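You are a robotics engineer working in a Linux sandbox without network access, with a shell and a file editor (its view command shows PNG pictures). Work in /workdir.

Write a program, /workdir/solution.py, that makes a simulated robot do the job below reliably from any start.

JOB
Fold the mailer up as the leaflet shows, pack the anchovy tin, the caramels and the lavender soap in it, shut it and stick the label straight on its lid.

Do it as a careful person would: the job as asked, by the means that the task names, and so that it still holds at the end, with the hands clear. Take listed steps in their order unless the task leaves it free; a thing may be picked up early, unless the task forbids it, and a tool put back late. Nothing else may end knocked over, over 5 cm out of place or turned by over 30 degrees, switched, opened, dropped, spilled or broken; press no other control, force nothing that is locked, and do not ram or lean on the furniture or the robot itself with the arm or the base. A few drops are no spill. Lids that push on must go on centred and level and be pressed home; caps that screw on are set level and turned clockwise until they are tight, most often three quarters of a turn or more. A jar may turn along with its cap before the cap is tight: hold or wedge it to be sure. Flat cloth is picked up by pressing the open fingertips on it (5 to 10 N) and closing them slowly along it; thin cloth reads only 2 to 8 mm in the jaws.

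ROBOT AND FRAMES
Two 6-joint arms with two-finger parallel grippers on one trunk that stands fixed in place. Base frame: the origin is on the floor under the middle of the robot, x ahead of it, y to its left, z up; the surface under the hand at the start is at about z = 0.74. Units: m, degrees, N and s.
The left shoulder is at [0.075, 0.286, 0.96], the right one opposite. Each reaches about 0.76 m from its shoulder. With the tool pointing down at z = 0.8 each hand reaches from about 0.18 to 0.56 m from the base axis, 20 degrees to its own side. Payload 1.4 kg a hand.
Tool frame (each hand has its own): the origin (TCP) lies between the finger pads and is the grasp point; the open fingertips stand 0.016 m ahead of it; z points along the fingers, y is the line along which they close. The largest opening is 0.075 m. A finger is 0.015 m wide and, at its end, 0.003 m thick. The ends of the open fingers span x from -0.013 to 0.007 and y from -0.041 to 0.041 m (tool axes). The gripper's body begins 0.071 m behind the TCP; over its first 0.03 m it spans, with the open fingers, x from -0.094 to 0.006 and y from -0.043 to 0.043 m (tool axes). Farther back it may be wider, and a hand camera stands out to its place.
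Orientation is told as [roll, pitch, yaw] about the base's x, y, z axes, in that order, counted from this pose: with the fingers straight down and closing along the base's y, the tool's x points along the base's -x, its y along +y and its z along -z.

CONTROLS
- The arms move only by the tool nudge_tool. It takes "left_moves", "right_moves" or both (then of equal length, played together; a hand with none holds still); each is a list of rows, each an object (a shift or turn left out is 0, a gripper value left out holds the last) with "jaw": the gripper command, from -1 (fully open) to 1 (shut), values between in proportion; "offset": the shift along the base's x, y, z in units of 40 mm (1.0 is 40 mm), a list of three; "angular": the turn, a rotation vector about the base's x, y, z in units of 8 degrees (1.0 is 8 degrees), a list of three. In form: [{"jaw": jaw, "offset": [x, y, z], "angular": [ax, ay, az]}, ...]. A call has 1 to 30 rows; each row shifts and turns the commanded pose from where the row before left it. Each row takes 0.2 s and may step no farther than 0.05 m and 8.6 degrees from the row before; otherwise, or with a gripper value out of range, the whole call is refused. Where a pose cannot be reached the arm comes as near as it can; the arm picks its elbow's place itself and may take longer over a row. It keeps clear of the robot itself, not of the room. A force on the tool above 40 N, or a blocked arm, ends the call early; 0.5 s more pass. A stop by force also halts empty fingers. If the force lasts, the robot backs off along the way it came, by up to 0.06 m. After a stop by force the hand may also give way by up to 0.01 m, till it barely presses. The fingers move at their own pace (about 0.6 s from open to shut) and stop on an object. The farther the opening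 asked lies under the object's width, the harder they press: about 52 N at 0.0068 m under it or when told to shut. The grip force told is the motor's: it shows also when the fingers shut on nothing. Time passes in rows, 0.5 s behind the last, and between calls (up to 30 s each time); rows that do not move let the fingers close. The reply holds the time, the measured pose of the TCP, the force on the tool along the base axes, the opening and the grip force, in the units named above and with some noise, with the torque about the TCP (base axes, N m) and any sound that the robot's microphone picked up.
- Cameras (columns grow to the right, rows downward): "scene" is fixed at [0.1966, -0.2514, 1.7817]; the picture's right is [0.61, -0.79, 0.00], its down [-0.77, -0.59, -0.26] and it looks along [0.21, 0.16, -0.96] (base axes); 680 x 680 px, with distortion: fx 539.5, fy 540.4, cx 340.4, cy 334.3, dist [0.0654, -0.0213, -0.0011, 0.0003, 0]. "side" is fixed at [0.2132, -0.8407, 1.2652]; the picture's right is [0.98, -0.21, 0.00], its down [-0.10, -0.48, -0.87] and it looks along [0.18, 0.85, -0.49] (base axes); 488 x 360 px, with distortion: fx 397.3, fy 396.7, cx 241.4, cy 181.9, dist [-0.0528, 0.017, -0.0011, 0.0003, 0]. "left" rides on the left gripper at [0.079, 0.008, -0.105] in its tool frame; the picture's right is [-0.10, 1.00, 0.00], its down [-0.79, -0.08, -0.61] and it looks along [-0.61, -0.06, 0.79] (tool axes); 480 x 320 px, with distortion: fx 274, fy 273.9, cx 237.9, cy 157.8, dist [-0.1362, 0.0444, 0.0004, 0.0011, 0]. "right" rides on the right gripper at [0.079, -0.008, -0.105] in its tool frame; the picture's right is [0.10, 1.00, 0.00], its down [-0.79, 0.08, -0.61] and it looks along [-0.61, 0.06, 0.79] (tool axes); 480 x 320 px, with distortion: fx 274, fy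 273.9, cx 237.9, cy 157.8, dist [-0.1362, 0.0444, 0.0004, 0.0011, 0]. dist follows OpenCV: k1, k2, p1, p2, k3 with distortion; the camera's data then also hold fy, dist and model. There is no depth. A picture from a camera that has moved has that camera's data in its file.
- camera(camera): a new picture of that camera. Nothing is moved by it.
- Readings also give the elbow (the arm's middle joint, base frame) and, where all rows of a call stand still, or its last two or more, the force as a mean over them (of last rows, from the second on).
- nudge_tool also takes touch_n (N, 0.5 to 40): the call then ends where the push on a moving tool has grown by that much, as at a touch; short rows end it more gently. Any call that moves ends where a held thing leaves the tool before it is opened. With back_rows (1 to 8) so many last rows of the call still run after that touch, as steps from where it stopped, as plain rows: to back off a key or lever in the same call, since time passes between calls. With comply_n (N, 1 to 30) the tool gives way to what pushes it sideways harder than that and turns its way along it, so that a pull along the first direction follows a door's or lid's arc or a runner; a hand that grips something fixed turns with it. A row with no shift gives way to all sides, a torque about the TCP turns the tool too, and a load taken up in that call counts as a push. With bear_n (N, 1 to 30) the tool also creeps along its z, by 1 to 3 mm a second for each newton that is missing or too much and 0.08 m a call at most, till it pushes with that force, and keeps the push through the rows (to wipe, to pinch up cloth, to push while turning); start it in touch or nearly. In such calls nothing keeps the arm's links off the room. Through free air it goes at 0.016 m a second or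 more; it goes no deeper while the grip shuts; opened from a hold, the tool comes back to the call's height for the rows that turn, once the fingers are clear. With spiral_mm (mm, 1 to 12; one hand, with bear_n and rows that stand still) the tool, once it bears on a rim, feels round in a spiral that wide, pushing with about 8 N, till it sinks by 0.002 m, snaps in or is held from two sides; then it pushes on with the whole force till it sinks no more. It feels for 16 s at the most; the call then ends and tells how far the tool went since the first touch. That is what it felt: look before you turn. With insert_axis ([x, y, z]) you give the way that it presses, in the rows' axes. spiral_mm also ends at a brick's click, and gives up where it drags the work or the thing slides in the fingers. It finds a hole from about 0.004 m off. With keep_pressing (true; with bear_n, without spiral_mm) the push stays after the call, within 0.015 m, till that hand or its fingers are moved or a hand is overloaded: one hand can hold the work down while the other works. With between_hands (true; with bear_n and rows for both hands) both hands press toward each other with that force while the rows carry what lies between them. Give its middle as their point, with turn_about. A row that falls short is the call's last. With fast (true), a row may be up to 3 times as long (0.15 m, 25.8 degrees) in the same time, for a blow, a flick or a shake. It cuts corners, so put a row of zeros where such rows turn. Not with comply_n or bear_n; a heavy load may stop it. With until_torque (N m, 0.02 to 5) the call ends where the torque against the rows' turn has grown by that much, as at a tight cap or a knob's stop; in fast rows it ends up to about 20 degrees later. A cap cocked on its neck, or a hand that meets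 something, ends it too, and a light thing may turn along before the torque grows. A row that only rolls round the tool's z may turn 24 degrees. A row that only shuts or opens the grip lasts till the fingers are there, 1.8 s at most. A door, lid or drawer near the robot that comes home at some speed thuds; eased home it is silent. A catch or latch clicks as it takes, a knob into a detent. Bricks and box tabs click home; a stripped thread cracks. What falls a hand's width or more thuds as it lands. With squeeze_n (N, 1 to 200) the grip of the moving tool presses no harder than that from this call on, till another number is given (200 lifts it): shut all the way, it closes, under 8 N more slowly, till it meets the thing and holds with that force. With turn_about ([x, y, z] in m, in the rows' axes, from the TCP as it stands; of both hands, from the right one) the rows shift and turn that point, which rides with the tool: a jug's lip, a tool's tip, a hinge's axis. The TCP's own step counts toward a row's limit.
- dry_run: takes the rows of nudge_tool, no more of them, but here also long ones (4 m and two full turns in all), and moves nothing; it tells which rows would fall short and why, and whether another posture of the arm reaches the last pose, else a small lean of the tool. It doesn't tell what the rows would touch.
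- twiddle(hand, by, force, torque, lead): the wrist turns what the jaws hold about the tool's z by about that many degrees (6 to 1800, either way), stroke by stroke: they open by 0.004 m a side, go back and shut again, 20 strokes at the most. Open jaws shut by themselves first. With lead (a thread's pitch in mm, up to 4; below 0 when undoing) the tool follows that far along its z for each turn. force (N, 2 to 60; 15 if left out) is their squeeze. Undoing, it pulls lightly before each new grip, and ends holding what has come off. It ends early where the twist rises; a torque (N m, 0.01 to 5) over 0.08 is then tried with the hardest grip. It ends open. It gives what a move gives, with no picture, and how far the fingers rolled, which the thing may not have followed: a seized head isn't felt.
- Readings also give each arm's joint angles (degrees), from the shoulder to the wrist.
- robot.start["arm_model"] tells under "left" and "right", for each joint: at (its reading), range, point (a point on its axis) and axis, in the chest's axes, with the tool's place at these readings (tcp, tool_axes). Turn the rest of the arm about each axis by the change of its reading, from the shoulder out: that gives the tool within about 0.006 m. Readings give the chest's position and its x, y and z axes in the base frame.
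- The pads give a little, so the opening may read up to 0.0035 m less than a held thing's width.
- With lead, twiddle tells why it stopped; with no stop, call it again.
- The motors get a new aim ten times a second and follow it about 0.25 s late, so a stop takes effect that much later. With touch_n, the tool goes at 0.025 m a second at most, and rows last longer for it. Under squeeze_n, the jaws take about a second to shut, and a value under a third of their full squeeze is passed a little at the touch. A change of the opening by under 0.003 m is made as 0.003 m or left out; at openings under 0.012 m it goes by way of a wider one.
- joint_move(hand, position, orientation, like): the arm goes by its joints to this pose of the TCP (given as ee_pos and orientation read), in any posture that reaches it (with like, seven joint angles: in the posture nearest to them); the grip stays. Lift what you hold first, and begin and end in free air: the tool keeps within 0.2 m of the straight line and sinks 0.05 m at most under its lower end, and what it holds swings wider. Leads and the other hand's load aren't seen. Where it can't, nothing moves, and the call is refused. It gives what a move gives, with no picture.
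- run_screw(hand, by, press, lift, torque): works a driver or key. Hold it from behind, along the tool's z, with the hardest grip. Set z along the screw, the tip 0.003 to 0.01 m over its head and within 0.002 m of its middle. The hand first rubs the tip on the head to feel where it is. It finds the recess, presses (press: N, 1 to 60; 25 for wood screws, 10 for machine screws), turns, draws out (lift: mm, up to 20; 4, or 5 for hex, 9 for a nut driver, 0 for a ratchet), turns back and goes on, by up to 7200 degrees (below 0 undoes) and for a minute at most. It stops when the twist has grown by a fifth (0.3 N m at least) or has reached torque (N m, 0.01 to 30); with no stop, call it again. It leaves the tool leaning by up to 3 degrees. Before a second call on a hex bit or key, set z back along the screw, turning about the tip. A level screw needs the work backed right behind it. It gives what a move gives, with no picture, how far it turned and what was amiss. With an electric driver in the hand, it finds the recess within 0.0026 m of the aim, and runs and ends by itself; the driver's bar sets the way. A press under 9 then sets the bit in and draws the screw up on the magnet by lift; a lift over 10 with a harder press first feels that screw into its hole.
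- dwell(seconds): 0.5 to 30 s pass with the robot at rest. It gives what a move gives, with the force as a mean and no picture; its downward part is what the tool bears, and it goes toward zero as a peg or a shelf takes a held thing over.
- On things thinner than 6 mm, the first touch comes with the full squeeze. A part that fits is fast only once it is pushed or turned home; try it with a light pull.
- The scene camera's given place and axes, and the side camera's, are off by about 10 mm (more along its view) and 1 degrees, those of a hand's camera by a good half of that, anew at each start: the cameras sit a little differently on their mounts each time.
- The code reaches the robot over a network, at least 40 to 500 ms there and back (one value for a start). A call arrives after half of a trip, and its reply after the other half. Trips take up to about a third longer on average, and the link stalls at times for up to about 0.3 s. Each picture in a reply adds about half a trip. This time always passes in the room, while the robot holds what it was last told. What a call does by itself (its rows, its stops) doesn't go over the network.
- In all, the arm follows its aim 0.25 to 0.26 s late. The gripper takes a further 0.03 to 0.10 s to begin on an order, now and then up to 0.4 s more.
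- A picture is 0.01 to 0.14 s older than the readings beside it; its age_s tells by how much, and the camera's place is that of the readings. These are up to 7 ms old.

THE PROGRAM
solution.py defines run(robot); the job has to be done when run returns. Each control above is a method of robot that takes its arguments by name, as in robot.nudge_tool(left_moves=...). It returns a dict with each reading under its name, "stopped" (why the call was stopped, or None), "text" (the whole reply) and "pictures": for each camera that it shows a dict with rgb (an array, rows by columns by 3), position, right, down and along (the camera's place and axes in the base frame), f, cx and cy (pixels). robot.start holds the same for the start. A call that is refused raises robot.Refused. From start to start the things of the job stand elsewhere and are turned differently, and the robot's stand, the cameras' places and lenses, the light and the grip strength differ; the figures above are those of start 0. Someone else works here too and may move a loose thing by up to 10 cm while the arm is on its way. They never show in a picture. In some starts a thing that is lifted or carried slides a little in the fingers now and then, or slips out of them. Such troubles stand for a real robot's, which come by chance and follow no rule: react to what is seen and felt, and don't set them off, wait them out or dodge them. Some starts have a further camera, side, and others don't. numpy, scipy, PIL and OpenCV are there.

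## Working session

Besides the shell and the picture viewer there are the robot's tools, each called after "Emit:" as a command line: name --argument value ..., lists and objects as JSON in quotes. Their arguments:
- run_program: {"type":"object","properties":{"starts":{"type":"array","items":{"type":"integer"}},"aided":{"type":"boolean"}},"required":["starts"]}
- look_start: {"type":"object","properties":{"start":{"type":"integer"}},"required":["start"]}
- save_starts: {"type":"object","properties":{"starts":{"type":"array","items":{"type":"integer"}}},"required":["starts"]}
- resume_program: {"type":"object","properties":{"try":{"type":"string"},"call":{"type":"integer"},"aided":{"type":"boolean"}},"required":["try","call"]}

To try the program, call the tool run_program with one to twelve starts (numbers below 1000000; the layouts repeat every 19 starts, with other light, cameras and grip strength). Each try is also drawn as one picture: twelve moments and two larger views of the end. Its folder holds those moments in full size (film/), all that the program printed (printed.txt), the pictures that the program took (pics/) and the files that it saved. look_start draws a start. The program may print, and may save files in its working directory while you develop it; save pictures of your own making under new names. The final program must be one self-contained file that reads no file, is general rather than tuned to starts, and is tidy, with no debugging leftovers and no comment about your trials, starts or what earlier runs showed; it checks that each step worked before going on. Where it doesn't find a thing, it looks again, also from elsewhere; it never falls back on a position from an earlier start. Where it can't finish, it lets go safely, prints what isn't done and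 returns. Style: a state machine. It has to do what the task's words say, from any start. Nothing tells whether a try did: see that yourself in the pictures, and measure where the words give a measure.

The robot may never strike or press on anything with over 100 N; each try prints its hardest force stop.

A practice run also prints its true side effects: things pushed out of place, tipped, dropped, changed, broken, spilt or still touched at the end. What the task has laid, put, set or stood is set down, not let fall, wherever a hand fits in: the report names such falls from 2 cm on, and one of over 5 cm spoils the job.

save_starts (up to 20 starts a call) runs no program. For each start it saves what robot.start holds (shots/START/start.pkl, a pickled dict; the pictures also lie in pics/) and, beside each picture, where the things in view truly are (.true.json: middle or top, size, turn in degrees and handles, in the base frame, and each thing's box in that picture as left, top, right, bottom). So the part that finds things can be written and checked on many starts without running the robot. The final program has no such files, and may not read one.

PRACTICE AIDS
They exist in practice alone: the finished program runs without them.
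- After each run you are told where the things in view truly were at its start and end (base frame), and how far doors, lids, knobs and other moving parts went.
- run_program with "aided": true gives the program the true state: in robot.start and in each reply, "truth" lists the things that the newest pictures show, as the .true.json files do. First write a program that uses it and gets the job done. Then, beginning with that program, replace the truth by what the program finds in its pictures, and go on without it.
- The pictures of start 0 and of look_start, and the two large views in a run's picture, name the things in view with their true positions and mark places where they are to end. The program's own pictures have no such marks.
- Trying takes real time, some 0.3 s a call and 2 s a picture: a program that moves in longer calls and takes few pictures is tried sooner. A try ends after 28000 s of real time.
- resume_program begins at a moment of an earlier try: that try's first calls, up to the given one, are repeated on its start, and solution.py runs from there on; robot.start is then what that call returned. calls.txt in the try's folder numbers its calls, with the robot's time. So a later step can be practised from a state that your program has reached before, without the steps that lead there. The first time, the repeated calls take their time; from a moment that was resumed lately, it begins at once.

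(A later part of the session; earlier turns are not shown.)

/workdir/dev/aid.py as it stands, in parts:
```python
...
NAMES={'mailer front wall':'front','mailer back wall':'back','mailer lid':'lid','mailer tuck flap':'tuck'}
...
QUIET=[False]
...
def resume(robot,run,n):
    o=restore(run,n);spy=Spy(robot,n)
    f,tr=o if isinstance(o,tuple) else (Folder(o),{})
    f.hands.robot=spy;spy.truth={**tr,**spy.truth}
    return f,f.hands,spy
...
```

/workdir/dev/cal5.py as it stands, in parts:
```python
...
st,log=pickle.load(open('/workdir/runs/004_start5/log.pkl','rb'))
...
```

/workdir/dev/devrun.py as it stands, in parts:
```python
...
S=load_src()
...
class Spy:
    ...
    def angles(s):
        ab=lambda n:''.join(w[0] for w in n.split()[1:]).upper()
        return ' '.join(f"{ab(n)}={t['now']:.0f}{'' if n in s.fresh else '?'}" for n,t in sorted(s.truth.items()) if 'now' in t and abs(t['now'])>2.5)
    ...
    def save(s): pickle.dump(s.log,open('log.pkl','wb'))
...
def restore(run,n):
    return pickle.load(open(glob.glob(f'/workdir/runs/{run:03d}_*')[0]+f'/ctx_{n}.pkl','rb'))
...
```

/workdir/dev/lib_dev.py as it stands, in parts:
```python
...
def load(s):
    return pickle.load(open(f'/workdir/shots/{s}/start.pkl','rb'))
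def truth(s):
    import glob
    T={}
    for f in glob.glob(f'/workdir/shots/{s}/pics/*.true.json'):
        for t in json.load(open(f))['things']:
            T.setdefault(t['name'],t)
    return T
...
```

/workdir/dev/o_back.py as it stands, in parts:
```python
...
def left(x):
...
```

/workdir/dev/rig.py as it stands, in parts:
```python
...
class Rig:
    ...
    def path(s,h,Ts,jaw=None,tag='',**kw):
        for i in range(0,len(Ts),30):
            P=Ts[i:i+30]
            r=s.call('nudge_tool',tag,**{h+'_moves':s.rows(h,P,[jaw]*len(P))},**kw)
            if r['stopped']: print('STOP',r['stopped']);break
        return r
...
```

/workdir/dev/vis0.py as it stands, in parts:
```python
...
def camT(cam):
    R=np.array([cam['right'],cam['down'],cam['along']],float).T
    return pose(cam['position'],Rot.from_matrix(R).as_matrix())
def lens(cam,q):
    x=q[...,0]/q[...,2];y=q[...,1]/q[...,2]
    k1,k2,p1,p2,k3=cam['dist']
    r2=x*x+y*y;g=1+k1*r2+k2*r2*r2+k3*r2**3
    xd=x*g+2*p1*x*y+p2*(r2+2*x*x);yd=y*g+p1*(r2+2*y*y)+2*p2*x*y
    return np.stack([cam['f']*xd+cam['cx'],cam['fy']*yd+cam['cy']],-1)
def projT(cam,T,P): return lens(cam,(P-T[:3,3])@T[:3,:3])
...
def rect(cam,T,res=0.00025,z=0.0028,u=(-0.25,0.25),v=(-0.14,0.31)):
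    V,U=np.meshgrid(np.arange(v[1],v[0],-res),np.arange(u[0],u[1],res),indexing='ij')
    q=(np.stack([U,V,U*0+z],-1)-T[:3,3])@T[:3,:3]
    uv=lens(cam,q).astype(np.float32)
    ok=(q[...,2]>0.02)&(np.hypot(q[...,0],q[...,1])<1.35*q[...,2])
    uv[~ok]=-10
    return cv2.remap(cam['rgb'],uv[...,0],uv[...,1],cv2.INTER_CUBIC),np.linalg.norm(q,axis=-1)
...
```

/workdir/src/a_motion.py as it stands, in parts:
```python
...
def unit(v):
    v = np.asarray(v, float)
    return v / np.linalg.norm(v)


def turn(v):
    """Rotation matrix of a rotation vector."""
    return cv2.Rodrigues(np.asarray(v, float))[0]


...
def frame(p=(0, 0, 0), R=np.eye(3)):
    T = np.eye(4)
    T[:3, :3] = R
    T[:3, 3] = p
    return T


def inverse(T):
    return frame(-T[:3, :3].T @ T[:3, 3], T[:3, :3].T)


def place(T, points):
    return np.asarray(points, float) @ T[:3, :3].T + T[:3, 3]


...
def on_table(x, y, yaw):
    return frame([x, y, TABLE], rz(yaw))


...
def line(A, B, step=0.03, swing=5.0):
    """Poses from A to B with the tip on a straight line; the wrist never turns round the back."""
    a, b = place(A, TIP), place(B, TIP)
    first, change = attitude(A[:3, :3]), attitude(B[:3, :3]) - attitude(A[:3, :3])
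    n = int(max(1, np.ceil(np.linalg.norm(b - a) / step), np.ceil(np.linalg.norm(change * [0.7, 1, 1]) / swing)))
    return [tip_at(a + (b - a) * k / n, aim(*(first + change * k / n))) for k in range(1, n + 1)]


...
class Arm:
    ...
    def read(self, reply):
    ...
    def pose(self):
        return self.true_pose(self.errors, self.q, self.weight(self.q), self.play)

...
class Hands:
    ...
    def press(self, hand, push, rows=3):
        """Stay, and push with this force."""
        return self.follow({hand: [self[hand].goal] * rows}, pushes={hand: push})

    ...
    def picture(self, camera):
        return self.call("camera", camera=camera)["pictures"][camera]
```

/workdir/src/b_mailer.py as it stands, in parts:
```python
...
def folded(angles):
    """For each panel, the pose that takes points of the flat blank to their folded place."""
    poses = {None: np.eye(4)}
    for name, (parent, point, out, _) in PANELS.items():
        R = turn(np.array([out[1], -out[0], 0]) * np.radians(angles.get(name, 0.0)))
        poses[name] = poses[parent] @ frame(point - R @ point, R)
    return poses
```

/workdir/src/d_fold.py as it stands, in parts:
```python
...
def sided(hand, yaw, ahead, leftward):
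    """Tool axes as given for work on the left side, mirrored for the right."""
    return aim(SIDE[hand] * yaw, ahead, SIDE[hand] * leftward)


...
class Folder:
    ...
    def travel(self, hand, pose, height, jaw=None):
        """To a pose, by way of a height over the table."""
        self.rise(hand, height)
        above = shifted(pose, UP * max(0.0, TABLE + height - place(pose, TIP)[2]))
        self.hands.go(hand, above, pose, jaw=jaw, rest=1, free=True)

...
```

View /workdir/pics/m.png

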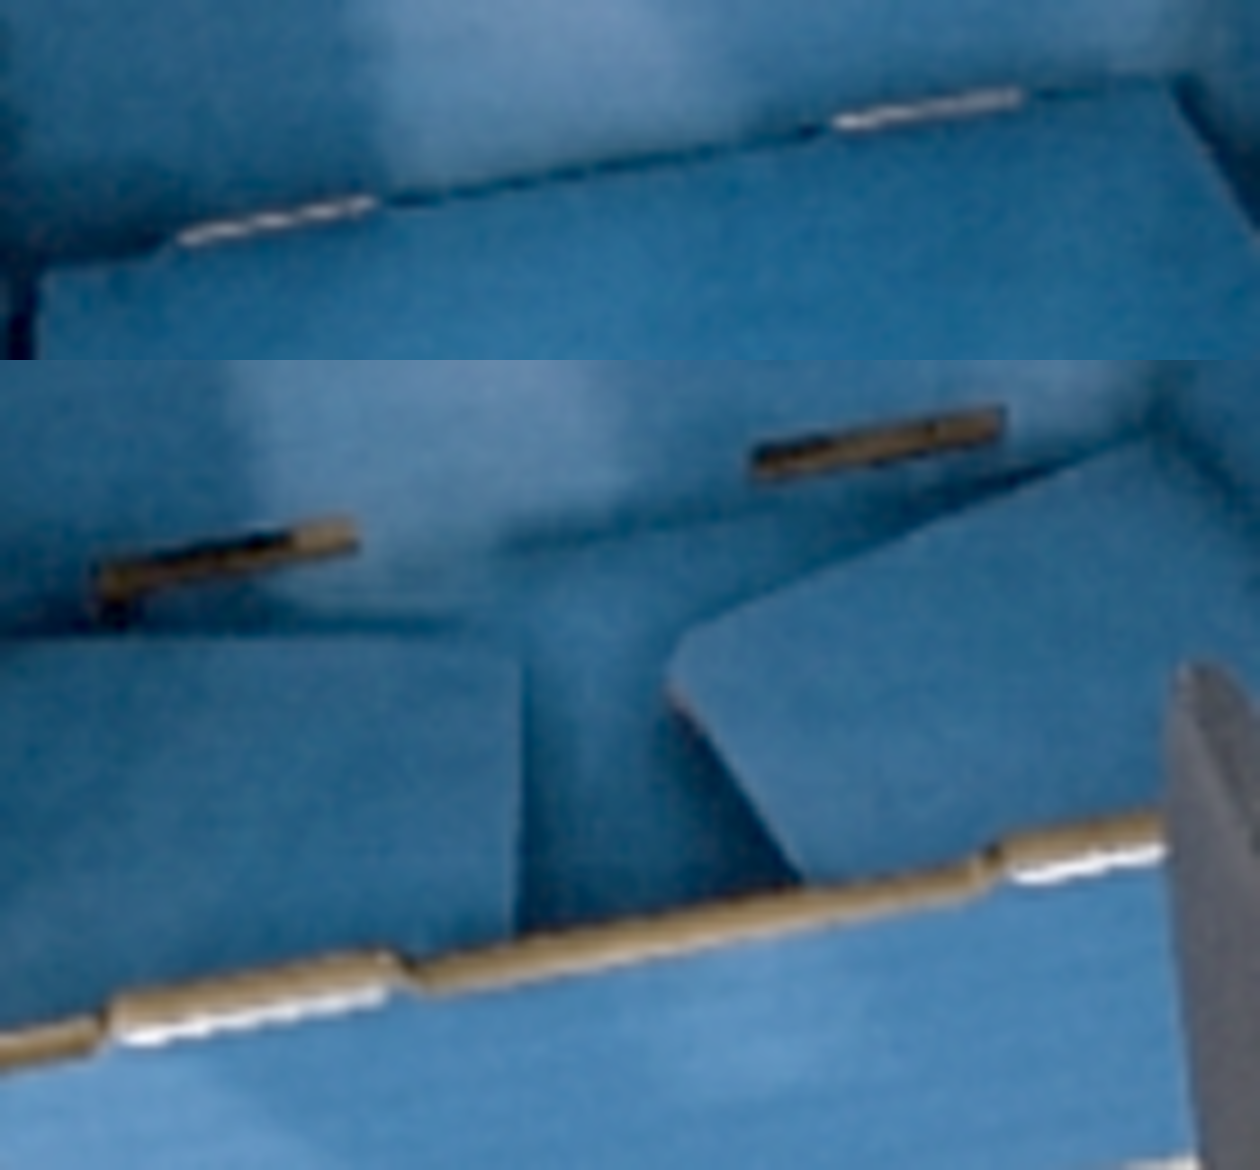

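```bash
cd /workdir; cat dev/cal5.py; cat > dev/t12.py <<'E'
from aid import *
import vis0,cv2
f,tr=restore(43,425);log=pickle.load(open('/workdir/runs/043_start5/log.pkl','rb'))
out=[]
for l in log:
    r=l['r']
    if l['name']=='camera' and 'left' in r['pictures']:
        cam=r['pictures']['left'];print(l['n'],{k:v for k,v in cam.items() if k!='rgb'},[k for k in r]);print(r['text'])
        print([(t['name'],t.get('now'),t.get('centre')) for t in r['truth']])
print(log[3]['r']['text'])
E
cd dev; python t12.py
```

```text
from devrun import *
import vis0, rig
from sol import *
st,log=pickle.load(open('/workdir/runs/004_start5/log.pkl','rb'))
out=pickle.load(open('/tmp/fits.pkl','rb'))
B=vis0.blankT({'centre':[0.387,-0.059],'yaw':-102.3})
res={}
for h in HANDS:
    arm=Arm(h,st);D=[];K=rig.Kin(st['arm_model'][h])
    for L,c,T,n,e in out:
        if c!=h or L['n']==47: continue
        cam=L['r']['pictures'][c];P_,uv,n_=vis0.edges(cam,T,3)
        r=((vis0.projT(cam,T,P_)-uv)*n_).sum(1);ok=abs(r)<1.2
        arm.read(L['last']);q=arm.q;qc,_=K.ik(L['cmd'][h],q)
        D.append(dict(cam=cam,P=P_[ok],uv=uv[ok],n=n_[ok],q=q,X=inverse(arm.read_pose)@vis0.camT(cam),g=arm.weight(q),play=np.tanh((qc-q)/0.005)))
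    cam=st['pictures'][h];X=D[0]['X'];tips=np.array([[0.0065,-0.039,0.016],[0.0065,0.039,0.016]])
    tuv=np.array([vis0.find_tip(cam,vis0.projT(cam,X,t)) for t in tips])
    def f(y):
        x=y*ERROR_SIZES;M=frame(x[30:33],turn(x[33:36]))
        return np.concatenate([((vis0.projT(d['cam'],inverse(B)@arm.true_pose(x,d['q'],d['g'],d['play'])@d['X']@M,d['P'])-d['uv'])*d['n']).sum(1)/5 for d in D]+[y,(vis0.projT(cam,X@M,tips)-tuv).ravel()/0.7])
    r=least_squares(f,np.zeros(36));res[h]=r.x*ERROR_SIZES
    print(h,'rms',5*r.fun[:-40].std(),'tips',r.fun[-4:]*.7);print(r.x.reshape(6,6))
pickle.dump(res,open('cal5.pkl','wb'))
403 {'position': array([0.4, 0. , 0.9]), 'right': array([ 1. , -0.2,  0.2]), 'down': array([-0.3, -0.6,  0.8]), 'along': array([-0.1, -0.8, -0.6]), 'f': 274.0, 'cx': 237.9, 'cy': 157.8, 'fy': 273.9, 'dist': array([-0.1,  0. ,  0. ,  0. ,  0. ]), 'model': 'radial', 'age_s': 0.026} ['stopped', 'text', 'taken', 'truth', 'pictures']
taken
[('mailer', None, [0.382, -0.011, 0.741]), ('anchovy tin', None, [0.393, 0.273, 0.749]), ('mailer inside', None, None), ('caramels', None, [0.61, 0.179, 0.749]), ('lavender soap', None, [0.326, -0.37, 0.749]), ('label', None, [0.448, -0.416, 0.815]), ('mailer right wall top', 69.5, [0.372, -0.106, 0.806]), ('mailer right inner wall', 109.1, [0.372, -0.102, 0.776]), ('mailer right outer wall', 89.8, [0.372, -0.109, 0.773]), ('mailer right front ear', 89.5, [0.337, -0.102, 0.773]), ('mailer lid', -0.5, [0.453, -0.018, 0.861]), ('mailer front wall', 86.4, [0.321, -0.005, 0.773]), ('mailer right back ear', 89.5, [0.408, -0.109, 0.774]), ('mailer right lid wing', 0.0, [0.442, -0.128, 0.862]), ('mailer back wall', 84.2, [0.444, -0.017, 0.773]), ('mailer tuck flap', -0.0, [0.462, -0.019, 0.946])]
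419 {'position': array([0.4, 0. , 0.9]), 'right': array([ 1. , -0.2,  0.2]), 'down': array([-0.3, -0.6,  0.7]), 'along': array([-0.1, -0.8, -0.6]), 'f': 274.0, 'cx': 237.9, 'cy': 157.8, 'fy': 273.9, 'dist': array([-0.1,  0. ,  0. ,  0. ,  0. ]), 'model': 'radial', 'age_s': 0.05} ['stopped', 'text', 'taken', 'truth', 'pictures']
taken
[('mailer', None, [0.382, -0.01, 0.741]), ('anchovy tin', None, [0.393, 0.273, 0.749]), ('mailer inside', None, None), ('caramels', None, [0.61, 0.179, 0.749]), ('lavender soap', None, [0.326, -0.37, 0.749]), ('label', None, [0.448, -0.416, 0.815]), ('mailer right inner wall', 64.2, [0.371, -0.115, 0.806]), ('mailer right wall top', 48.8, [0.368, -0.146, 0.795]), ('mailer right front ear', 84.7, [0.334, -0.103, 0.776]), ('mailer front wall', 80.3, [0.318, -0.004, 0.772]), ('mailer right back ear', 82.8, [0.412, -0.112, 0.776]), ('mailer right outer wall', 51.9, [0.37, -0.127, 0.766]), ('mailer lid', -0.5, [0.466, -0.019, 0.859]), ('mailer back wall', 78.2, [0.447, -0.017, 0.773]), ('mailer right lid wing', 0.0, [0.455, -0.128, 0.86]), ('mailer left front ear', 83.9, [0.354, 0.091, 0.776])]
clock: 714.5
left_ee_pos: [0.3607, -0.0605, 0.8467]
left_orientation: [8.1, -12.4, -97.8]
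left_ft_force: [0.4, -0.8, 2.3]
left_wrist_torque: [0.08, 0.04, 0.08]
left_opening: 0.075
left_grip_force: 0.1
left_joint angles: [52.8, 41.9, 0.0, 77.4, 46.2, 87.1, -43.7]
left_elbow: [0.1791, 0.1428, 1.1558]
right_ee_pos: [0.3373, -0.1462, 0.859]
right_orientation: [31.2, -18.6, -13.2]
right_ft_force: [4.1, 1.9, -1.2]
right_wrist_torque: [-0.04, 0.1, -0.08]
right_opening: 0.0296
right_grip_force: 0.1
right_joint angles: [15.6, 1.0, 0.0, 140.1, 7.9, 71.2, 28.8]
right_elbow: [0.0841, -0.2928, 1.224]
left joints allow a turn about the tool's z of: [70.0, -170.0]
chest position: [-0.0001, -0.0001, 0.9599]
chest axes: [[1.0, 0.0, 0.0], [0.0, 1.0, 0.0], [0.0, 0.0, 1.0]]
```

```bash
cd /workdir; cat > dev/t12.py <<'E'
from aid import *
import vis0,cv2
f,tr=restore(43,425);log=pickle.load(open('/workdir/runs/043_start5/log.pkl','rb'))
out=[];arm=f.hands['left']
for l in log:
    r=l['r']
    if 'left_ee_pos' in r: last=r
    if l['name']=='camera' and 'left' in r['pictures']:
        cam=r['pictures']['left'];arm.read(last);e=arm.errors
        T=arm.pose@inverse(arm.read_pose)@vis0.camT(cam)@frame(e[30:33],turn(e[33:36]))
        t={x['name']:x for x in r['truth']};A={NAMES[n]:x['now'] for n,x in t.items() if n in NAMES}
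        m=t['mailer'];B=on_table(*m['centre'][:2],m['yaw']+90);T=inverse(B)@T;F=folded(A);k=6
        im=cv2.resize((255*(cam['rgb'][...,::-1]/255.)**0.6).astype(np.uint8),None,fx=k,fy=k,interpolation=cv2.INTER_CUBIC)
        def draw(P,c):
            uv=(vis0.projT(cam,T,P)+.5)*k-.5;cv2.polylines(im,[np.int32(uv*16)],True,c,1,cv2.LINE_AA,4)
        o=PANELS['right inner'][3];draw(place(F['right inner'],np.c_[o,0*o[:,0]]),(0,0,255))
        for s in(-1,1):
            draw(place(F['right inner'],[[s*.021,-.227,0],[s*.021,-.2298,0],[s*.041,-.2298,0],[s*.041,-.227,0]]),(0,255,0))
            draw(np.array([[s*.019,-.088,CARD],[s*.019,-.0927,CARD],[s*.0435,-.0927,CARD],[s*.0435,-.088,CARD]]),(0,255,255))
        out.append(im[80*k:190*k,150*k:340*k]);print(T[:3,3]*1e3)
cv2.imwrite('/workdir/pics/m.png',np.vstack(out))
E
cd dev; python t12.py
```

```text
[-17.6  48.8 187.3]
[-18.7  47.6 185.1]
```

View /workdir/pics/m.png

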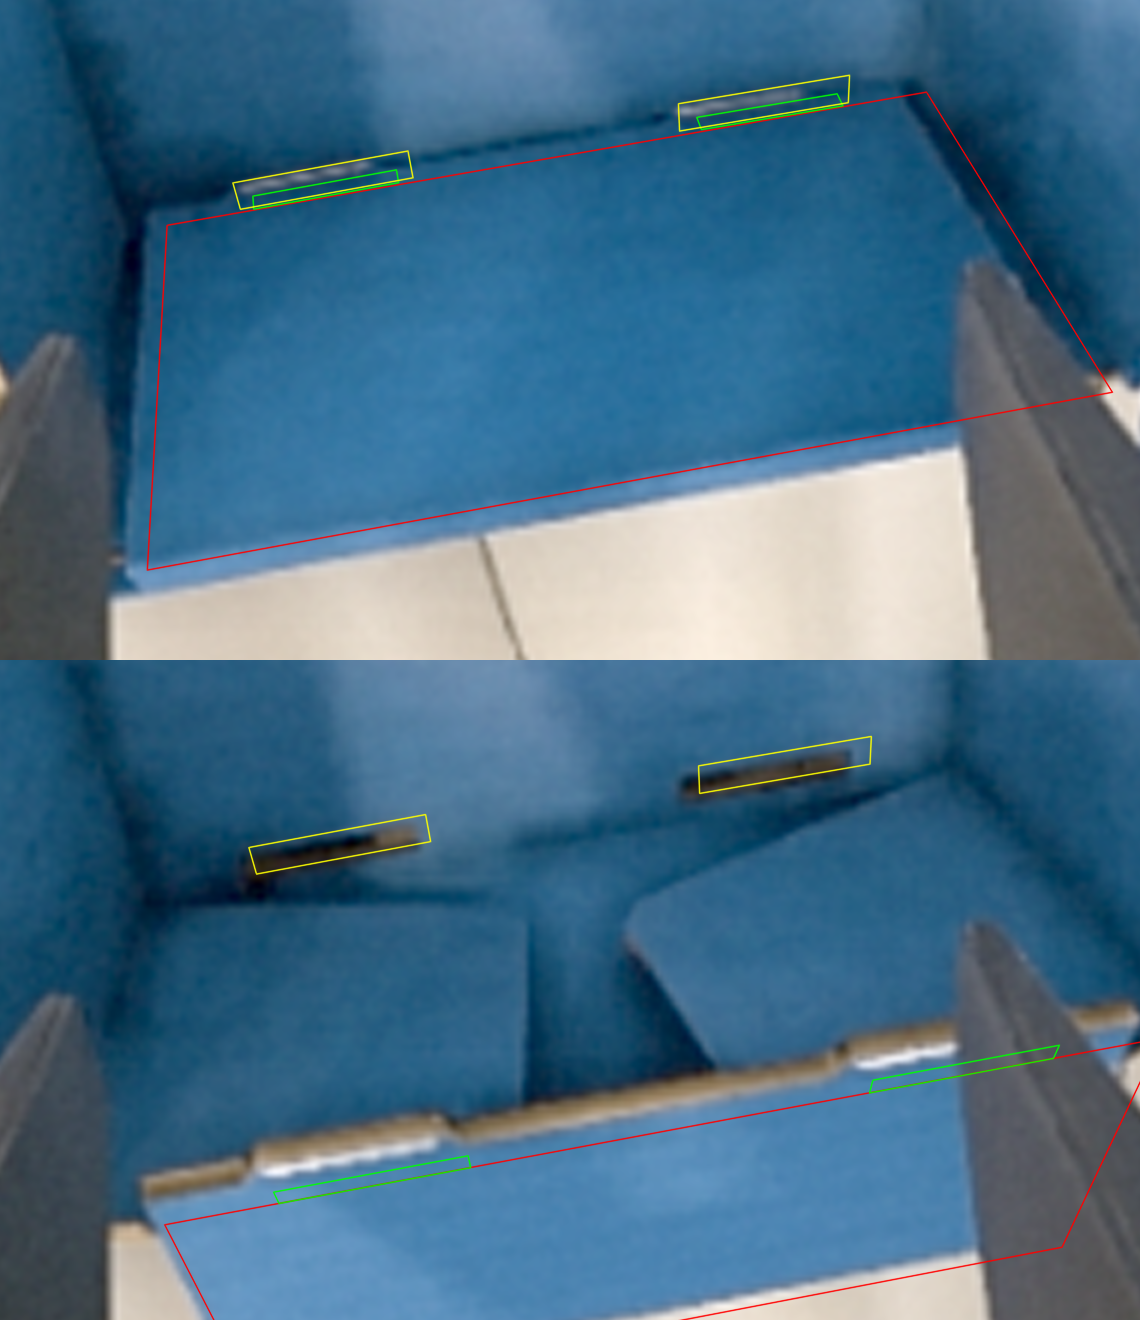

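```bash
cd /workdir/dev; ls -la /tmp/fits.pkl; cat > t13.py <<'E'
from devrun import *
import vis0,cv2
out=pickle.load(open('/tmp/fits.pkl','rb'))
def best(p,n):
    c=[]
    for L,cn,T,_,e in out:
        cam=L['r']['pictures'][cn];q=(np.array(p)-T[:3,3])@T[:3,:3];uv=vis0.lens(cam,q)
        if q[2]>0 and 15<uv[0]<465 and 10<uv[1]<150: c.append((np.linalg.norm(q),L['n'],cn,cam,T))
    return sorted(c,key=lambda x:x[0])[:n]
rows=[]
for u0,v0 in ((0.091,0.031),(-0.091,-0.031),(0.229,0.031),(-0.229,-0.031)):
    ims=[]
    for d,n,cn,cam,T in best([u0,v0,0.0028],5):
        im,_=vis0.rect(cam,T,0.0001,0.0028,(u0-0.012,u0+0.012),(v0-0.016,v0+0.016));im=(255*(im[...,::-1]/255.)**0.7).astype(np.uint8).copy()
        for k in range(0,240,10): cv2.line(im,(k,0),(k,12 if k%50==20 else 5),(0,0,255),1)
        cv2.line(im,(120,0),(120,30),(0,0,255),1)
        cv2.putText(im,'%d %.0f %.0f %.0f'%(n,*((T[:3,3]-[u0,v0,0])*1e3)),(2,314),0,.45,(0,255,255),1);ims.append(im[:320,:240])
    while len(ims)<5: ims.append(np.zeros((320,240,3),np.uint8))
    rows.append(np.hstack(ims))
cv2.imwrite('/workdir/pics/m.png',np.vstack(rows))
E
python t13.py
```

```text
-rw-r--r-- 1 agent agent 26765019 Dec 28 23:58 /tmp/fits.pkl
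```

View /workdir/pics/m.png

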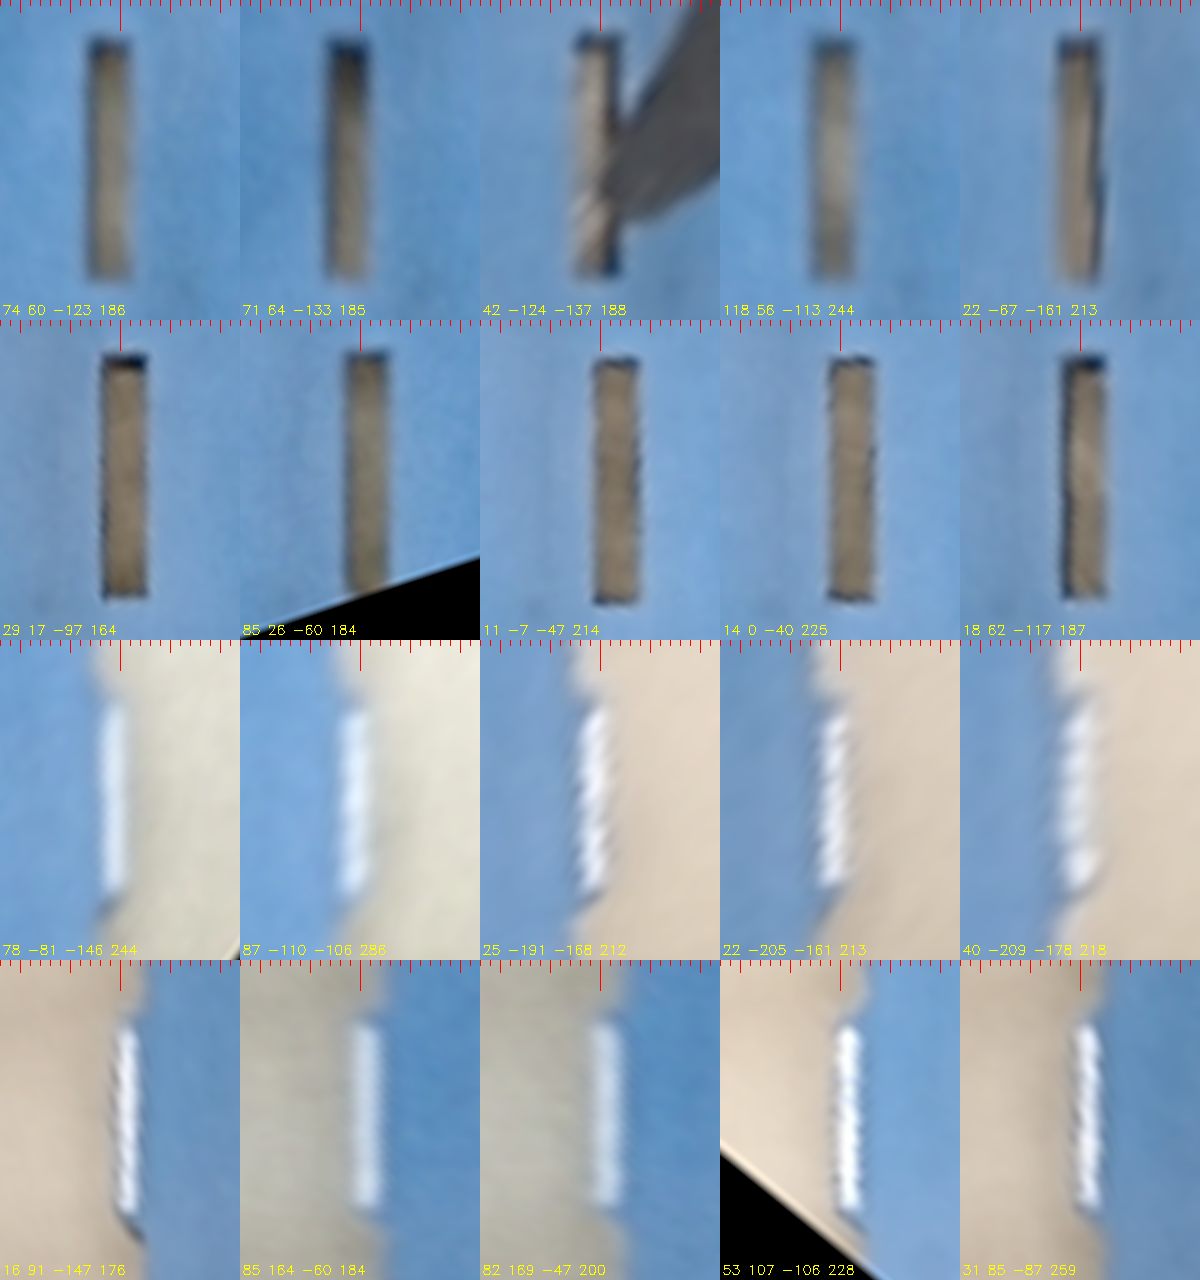

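```bash
cd /workdir; cat > solution.py <<'E'
import sys; sys.path.insert(0,'/workdir/dev')
from aid import *
def run(robot):
    QUIET[0]=True
    f,hs,spy=resume(robot,42,398)
    try:
        h='right';s=-1
        def T(t,pic=True):
            if pic: hs.picture('left')
            r=hs.reply;A=[spy.truth['mailer right '+n]['now'] for n in ('outer wall','wall top','inner wall')]
            P=folded(dict(zip(('right outer','right top','right inner'),A)))['right inner']
            print(spy.n,t,A,'tab',place(P,[0,-0.2295,CARD/2])[1:]*1e3,'tip',place(inverse(f.box),hs[h].tip)[1:]*1e3,spy.angles(),[x for x in r["text"].split(chr(10)) if not x.startswith(("left","right","chest","clock"))])
        f.travel('left',f.at([-0.003,0.035,0.075],aim(-90,8,-28)),0.12,OPEN);T('low')
        f.travel('left',f.at([-0.003,-0.04,0.06],aim(-90,8,5)),0.06,OPEN);T('steep')
        f.travel('left',f.at([-0.003,0.02,0.07],aim(-90,8,-28)),0.06,OPEN);T('low')
        R,edge=sided(h,90,0,-44),np.array([-0.016,0,0.004]);hs[h].contact=edge
        f.travel(h,f.at([-0.03,s*0.11,0.11],sided(h,0,22,-30)),0.11,SHUT)
        f.travel(h,f.at([0,s*0.092,0.08],R,edge),0.10,SHUT)
        hs.go(h,f.at([0,s*0.092,0.068],R,edge),step=0.004,push=-2*UP);T('on')
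        for F in (8,16,24,32):
            hs.press(h,-F*UP,4);T(f'F{F}')
        hs.press(h,-2*UP,5);T('eased')
        hs.go(h,f.at([0,s*0.092,0.085],R,edge),step=0.004);T('off')
    except Trouble as e: print('TROUBLE',e)
    finally: spy.save()
E
```

```text
(no output)
```

Emit:
resume_program --try "runs/042_start5" --call 398 --aided true

```text
start 5: the program ran to its end; ended at 714 s after 5 calls; force stops 0; side effects: none; picture: runs/045_start5/film.png
truly, at the start (base frame, m): mailer middle [0.387, -0.059, 0.741], turned -102.0 degrees; anchovy tin middle [0.393, 0.273, 0.749], turned -74.0 degrees; mailer inside top [0.391, -0.06, 0.743], turned -102.0 degrees; caramels middle [0.613, 0.199, 0.749], turned 107.0 degrees; lavender soap middle [0.326, -0.37, 0.749], turned 77.0 degrees; label middle [0.448, -0.416, 0.815], turned -95.0 degrees; mailer left front ear middle [0.326, 0.078, 0.741], turned to -0.0 degrees (shut 90.0, open 0.0); mailer front wall middle [0.299, -0.04, 0.741], turned to 0.0 degrees (shut 90.0, open 0.0); mailer left outer wall middle [0.415, 0.068, 0.741], turned to -0.0 degrees (shut 90.0, open 0.0); mailer right front ear middle [0.274, -0.159, 0.741], turned to -0.0 degrees (shut 90.0, open 0.0); mailer left wall top middle [0.422, 0.102, 0.741], turned to 0.0 degrees (shut 90.0, open 0.0); mailer right outer wall middle [0.359, -0.186, 0.741], turned to -0.0 degrees (shut 90.0, open 0.0); mailer right wall top middle [0.352, -0.22, 0.741], turned to 0.0 degrees (shut 90.0, open 0.0); mailer left inner wall middle [0.429, 0.135, 0.741], turned to 0.0 degrees (shut 90.0, open 0.0); mailer right inner wall middle [0.345, -0.254, 0.741], turned to 0.0 degrees (shut 90.0, open 0.0); mailer right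 back ear middle [0.448, -0.197, 0.741], turned to 0.0 degrees (shut 90.0, open 0.0)
truly, at the end (base frame, m): mailer middle [0.382, -0.011, 0.741], turned -96.0 degrees; anchovy tin middle [0.393, 0.273, 0.749], turned -74.0 degrees; mailer inside top [0.386, -0.011, 0.743], turned -96.0 degrees; caramels middle [0.61, 0.179, 0.749], turned 107.0 degrees; lavender soap middle [0.326, -0.37, 0.749], turned 77.0 degrees; label middle [0.448, -0.416, 0.815], turned -95.0 degrees; mailer right wall top middle [0.372, -0.106, 0.806], turned to 69.5 degrees (shut 90.0, open 0.0); mailer right inner wall middle [0.372, -0.102, 0.776], turned to 109.1 degrees (shut 90.0, open 0.0); mailer right outer wall middle [0.372, -0.109, 0.773], turned to 89.8 degrees (shut 90.0, open 0.0); mailer right front ear middle [0.337, -0.102, 0.773], turned to 89.5 degrees (shut 90.0, open 0.0); mailer right back ear middle [0.408, -0.109, 0.774], turned to 89.5 degrees (shut 90.0, open 0.0); mailer front wall middle [0.321, -0.005, 0.773], turned to 86.4 degrees (shut 90.0, open 0.0); mailer right lid wing middle [0.442, -0.128, 0.862], turned to 0.0 degrees (shut 90.0, open 0.0); mailer lid middle [0.453, -0.018, 0.861], turned to -0.5 degrees (shut 90.0, open 0.0); mailer left front ear middle [0.357, 0.09, 0.773], turned to 83.9 degrees (shut 90.0, open 0.0); mailer back wall middle [0.444, -0.017, 0.773], turned to 84.2 degrees (shut 90.0, open 0.0)
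truly, parts that move: mailer left front ear turns from 90 (shut) to 0 (open) degrees: -0 at the start, -0 to 83.9 on the way, 83.9 at the end; mailer front wall turns from 90 (shut) to 0 (open) degrees: 0 at the start, 0 to 86.4 on the way, 86.4 at the end; mailer left outer wall turns from 90 (shut) to 0 (open) degrees: -0 at the start, -0 to -0 on the way, -0 at the end; mailer right front ear turns from 90 (shut) to 0 (open) degrees: -0 at the start, -0 to 89.5 on the way, 89.5 at the end; mailer left wall top turns from 90 (shut) to 0 (open) degrees: 0 at the start, 0 to 0 on the way, 0 at the end; mailer right outer wall turns from 90 (shut) to 0 (open) degrees: -0 at the start, -0 to 89.8 on the way, 89.8 at the end; mailer right wall top turns from 90 (shut) to 0 (open) degrees: 0 at the start, 0 to 69.5 on the way, 69.5 at the end; mailer left inner wall turns from 90 (shut) to 0 (open) degrees: 0 at the start, 0 to 0 on the way, -0 at the end
401 low [89.8, 69.5, 109.1] tab [-90.4   5.6] tip [-91.8  87.3] BW=84 FW=86 LBE=81 LFE=84 RBE=90 RFE=90 RIW=109 ROW=90 RWT=70 []
   [403] >> left hand out of reach, approached as far as the arm can: row 2 (row 2: the arm would meet the other arm; short by 0.013 m and 5.0 degrees)
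TROUBLE an arm fell short of its path
```

```bash
cd /workdir; sed -i "s/^        f.travel('left',f.at(\[-0.003,0.035,0.075\]/        f.park(h)\n&/" solution.py; python -c "
import cv2,glob,numpy as np
g=lambda im:(255*(im/255.)**0.6).astype(np.uint8)
n=glob.glob('runs/045_start5/pics/*left.png')[0];im=cv2.imread(n)
cv2.imwrite('pics/m.png',np.vstack([cv2.resize(g(im),None,fx=2,fy=2),cv2.resize(g(im)[100:160,160:320],None,fx=6,fy=6,interpolation=cv2.INTER_CUBIC)]))"
```

```text
(no output)
```

View /workdir/pics/m.png

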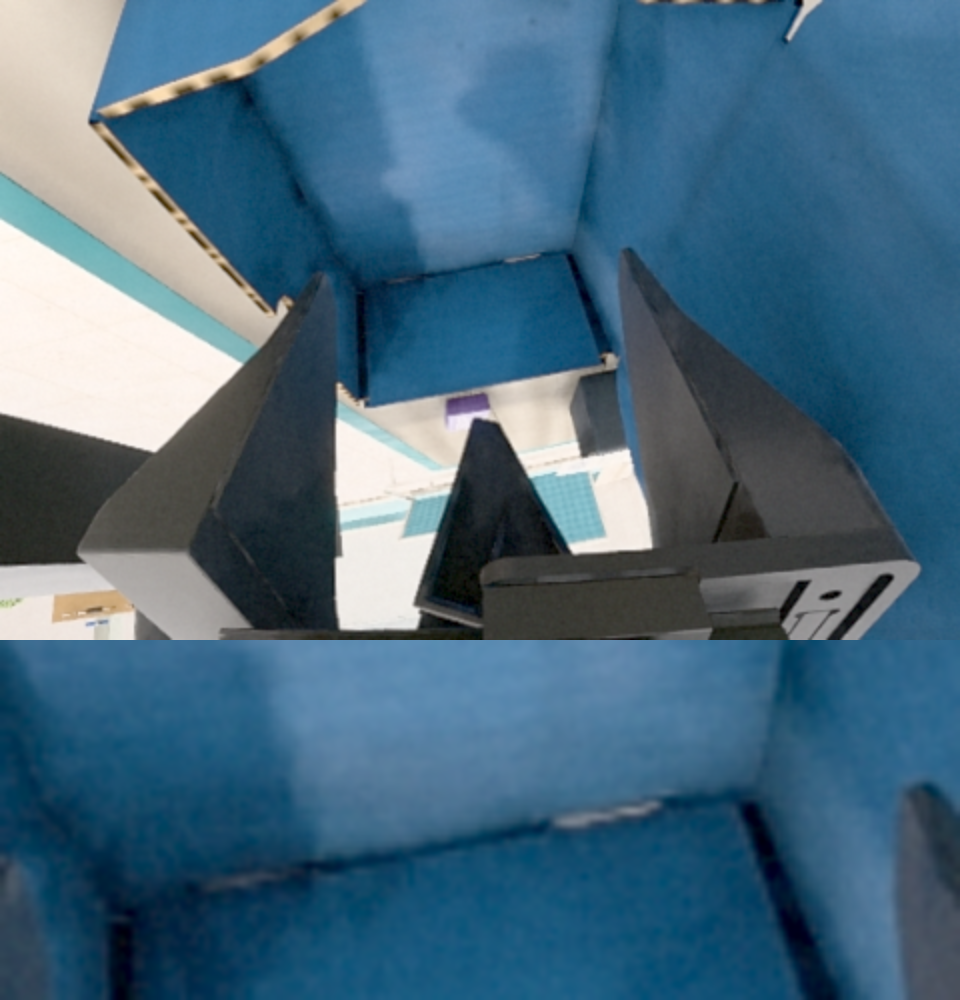

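Emit:
resume_program --try "runs/042_start5" --call 398 --aided true

```text
start 5: the program ran to its end; ended at 745 s after 29 calls; force stops 0; side effects: none; picture: runs/046_start5/film.png
truly, at the start (base frame, m): mailer middle [0.387, -0.059, 0.741], turned -102.0 degrees; anchovy tin middle [0.393, 0.273, 0.749], turned -74.0 degrees; mailer inside top [0.391, -0.06, 0.743], turned -102.0 degrees; caramels middle [0.613, 0.199, 0.749], turned 107.0 degrees; lavender soap middle [0.326, -0.37, 0.749], turned 77.0 degrees; label middle [0.448, -0.416, 0.815], turned -95.0 degrees; mailer left front ear middle [0.326, 0.078, 0.741], turned to -0.0 degrees (shut 90.0, open 0.0); mailer front wall middle [0.299, -0.04, 0.741], turned to 0.0 degrees (shut 90.0, open 0.0); mailer left outer wall middle [0.415, 0.068, 0.741], turned to -0.0 degrees (shut 90.0, open 0.0); mailer right front ear middle [0.274, -0.159, 0.741], turned to -0.0 degrees (shut 90.0, open 0.0); mailer left wall top middle [0.422, 0.102, 0.741], turned to 0.0 degrees (shut 90.0, open 0.0); mailer right outer wall middle [0.359, -0.186, 0.741], turned to -0.0 degrees (shut 90.0, open 0.0); mailer right wall top middle [0.352, -0.22, 0.741], turned to 0.0 degrees (shut 90.0, open 0.0); mailer left inner wall middle [0.429, 0.135, 0.741], turned to 0.0 degrees (shut 90.0, open 0.0); mailer right inner wall middle [0.345, -0.254, 0.741], turned to 0.0 degrees (shut 90.0, open 0.0); mailer right back ear middle [0.448, -0.197, 0.741], turned to 0.0 degrees (shut 90.0, open 0.0)
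truly, at the end (base frame, m): mailer middle [0.381, -0.009, 0.741], turned -97.0 degrees; anchovy tin middle [0.393, 0.273, 0.749], turned -74.0 degrees; mailer inside top [0.385, -0.01, 0.743], turned -97.0 degrees; caramels middle [0.61, 0.179, 0.749], turned 107.0 degrees; lavender soap middle [0.326, -0.37, 0.749], turned 77.0 degrees; label middle [0.448, -0.416, 0.815], turned -95.0 degrees; mailer right inner wall middle [0.369, -0.114, 0.806], turned to 63.0 degrees (shut 90.0, open 0.0); mailer right wall top middle [0.365, -0.145, 0.794], turned to 50.1 degrees (shut 90.0, open 0.0); mailer right back ear middle [0.409, -0.111, 0.776], turned to 82.8 degrees (shut 90.0, open 0.0); mailer right front ear middle [0.332, -0.101, 0.776], turned to 84.7 degrees (shut 90.0, open 0.0); mailer right outer wall middle [0.368, -0.126, 0.766], turned to 51.7 degrees (shut 90.0, open 0.0); mailer front wall middle [0.317, -0.002, 0.772], turned to 80.3 degrees (shut 90.0, open 0.0); mailer back wall middle [0.446, -0.017, 0.773], turned to 78.2 degrees (shut 90.0, open 0.0); mailer right lid wing middle [0.452, -0.128, 0.86], turned to 0.0 degrees (shut 90.0, open 0.0); mailer left front ear middle [0.354, 0.092, 0.776], turned to 83.8 degrees (shut 90.0, open 0.0); mailer left back ear middle [0.432, 0.085, 0.776], turned to 81.3 degrees (shut 90.0, open 0.0)
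truly, parts that move: mailer left front ear turns from 90 (shut) to 0 (open) degrees: -0 at the start, -0 to 83.9 on the way, 83.8 at the end; mailer front wall turns from 90 (shut) to 0 (open) degrees: 0 at the start, 0 to 86.4 on the way, 80.3 at the end; mailer left outer wall turns from 90 (shut) to 0 (open) degrees: -0 at the start, -0 to -0 on the way, 0 at the end; mailer right front ear turns from 90 (shut) to 0 (open) degrees: -0 at the start, -0 to 89.9 on the way, 84.7 at the end; mailer left wall top turns from 90 (shut) to 0 (open) degrees: 0 at the start, 0 to 0 on the way, -0 at the end; mailer right outer wall turns from 90 (shut) to 0 (open) degrees: -0 at the start, -0 to 90.1 on the way, 51.7 at the end; mailer right wall top turns from 90 (shut) to 0 (open) degrees: 0 at the start, 0 to 69.8 on the way, 50.1 at the end; mailer left inner wall turns from 90 (shut) to 0 (open) degrees: 0 at the start, 0 to 0 on the way, -0 at the end
403 low [89.8, 69.5, 109.1] tab [-90.4   5.6] tip [-241.2  120.9] BW=84 FW=86 LBE=81 LFE=84 RBE=90? RFE=90? RIW=109 ROW=90? RWT=70 []
406 steep [89.8, 69.5, 109.1] tab [-90.4   5.6] tip [-241.3  121. ] BW=84 FW=86 LBE=81 LFE=84 RBE=90? RFE=90 RIW=109 ROW=90 RWT=70 []
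409 low [89.8, 69.5, 109.1] tab [-90.4   5.6] tip [-241.2  121.1] BW=84 FW=86 LBE=81 LFE=84 RBE=90? RFE=90? RIW=109 ROW=90 RWT=70 []
415 on [89.9, 69.5, 109.0] tab [-90.2   5.6] tip [-71.9  69.8] BW=83 FW=86 LBE=81? LFE=84 RBE=90 RFE=90 RIW=109 ROW=90 RWT=70 []
417 F8 [89.9, 69.5, 109.0] tab [-90.2   5.6] tip [-72.9  68.5] BW=83 FW=83 LBE=81? LFE=84 RBE=90 RFE=90 RIW=109 ROW=90 RWT=70 []
419 F16 [90.0, 69.6, 108.8] tab [-90.1   5.5] tip [-73.6  67.1] BW=83 FW=83 LBE=81? LFE=84 RBE=90 RFE=90 RIW=109 ROW=90 RWT=70 []
421 F24 [90.1, 69.6, 108.8] tab [-90.1   5.5] tip [-74.4  63.5] BW=83 FW=83 LBE=81? LFE=84 RBE=90 RFE=90 RIW=109 ROW=90 RWT=70 []
423 F32 [90.0, 69.8, 108.5] tab [-90.    5.5] tip [-76.2  60.5] BW=83 FW=83 LBE=81? LFE=84 RBE=90 RFE=90 RIW=108 ROW=90 RWT=70 []
425 eased [90.0, 69.4, 108.9] tab [-90.    5.6] tip [-71.3  69.8] BW=83 FW=83 LBE=81? LFE=84 RBE=90 RFE=90 RIW=109 ROW=90 RWT=69 []
427 off [51.7, 50.1, 63.0] tab [-76.8  73.7] tip [-70.4  89. ] BW=78 FW=80 LBE=81 LFE=84 RBE=83 RFE=85 RIW=63 ROW=52 RWT=50 []
```

```bash
cd /workdir/dev; cat > t14.py <<'E'
from aid import *
rows=set()
for fn in sorted(glob.glob('/workdir/runs/0[34]*/log.pkl')):
    try: log=pickle.load(open(fn,'rb'))
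    except Exception as e: continue
    for l in log:
        t={x['name']:x for x in l['r'].get('truth',[])}
        n=['mailer right '+k for k in('outer wall','wall top','inner wall')]
        if all(k in t for k in n) and 'mailer' in t and t['mailer']['tilt']==0:
            o,p,i=[t[k] for k in n];m=t['mailer'];ax=unit(o['axis']);Y=np.array([-ax[1],ax[0],0]);yy=lambda q:round(float((np.array(q)-o['pivot'])@Y)*1e3,2)
            pts=[p['pivot'],i['pivot'],o['centre'],p['centre'],i['centre'],i['handles'][0]]
            rows.add((o['now'],p['now'],i['now'],*[round((q[2]-.74)*1e3) for q in pts],*[yy(q) for q in pts],round((o['pivot'][2]-.74)*1e3)))
D=np.array(sorted(rows));print(len(D),set(D[:,-1]))
a=np.radians(np.cumsum(D[:,:3],1));S,C=np.sin(a),np.cos(a);one=np.ones(len(D))
np.set_printoptions(precision=2)
for k,(n,m) in enumerate((('top pivot',1),('inner pivot',2),('outer c',1),('top c',2),('inner c',3),('handle',3))):
    A=np.vstack([np.column_stack([one,0*one]+[x for j in range(m) for x in(S[:,j],C[:,j])]),np.column_stack([0*one,one]+[x for j in range(m) for x in(C[:,j],-S[:,j])])])
    b=np.r_[D[:,3+k],D[:,9+k]];x=np.linalg.lstsq(A,b,rcond=None)[0];print(n,x,np.std(A@x-b))
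E
python t14.py; cd ..; python -c "
import cv2,glob,numpy as np
g=lambda im:(255*(im/255.)**0.6).astype(np.uint8)
n=sorted(glob.glob('runs/046_start5/pics/*left.png'));print(n)
cv2.imwrite('pics/m.png',np.vstack([cv2.resize(g(cv2.imread(n[1]))[20:140,120:360],None,fx=5,fy=5,interpolation=cv2.INTER_CUBIC)]+[cv2.resize(g(cv2.imread(n[k]))[110:160,170:320],None,fx=8,fy=8,interpolation=cv2.INTER_CUBIC) for k in (2,7)]))"
```

```text
173 {np.float64(1.0), np.float64(2.0)}
top pivot [ 1.35 -0.07 63.21  0.  ] 0.40663468791578333
inner pivot [ 1.55  0.03 63.02  0.11  6.78 -0.03] 0.34520822117550237
outer c [ 1.3   0.1  31.74  0.11] 0.35930634530564703
top c [ 1.71 -0.1  62.93 -0.09  3.59 -0.08] 0.3107923032592707
inner c [ 1.51 -0.06 63.19  0.06  6.66  0.01 31.07  0.03] 0.3264488578802588
handle [ 1.49  0.01 63.16  0.28  6.6  -0.25 54.38  0.03] 0.3401708572837312
['runs/046_start5/pics/468_left.png', 'runs/046_start5/pics/471_left.png', 'runs/046_start5/pics/474_left.png', 'runs/046_start5/pics/480_left.png', 'runs/046_start5/pics/482_left.png', 'runs/046_start5/pics/484_left.png', 'runs/046_start5/pics/486_left.png', 'runs/046_start5/pics/488_left.png', 'runs/046_start5/pics/491_left.png', 'runs/046_start5/pics/493_left.png']
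```

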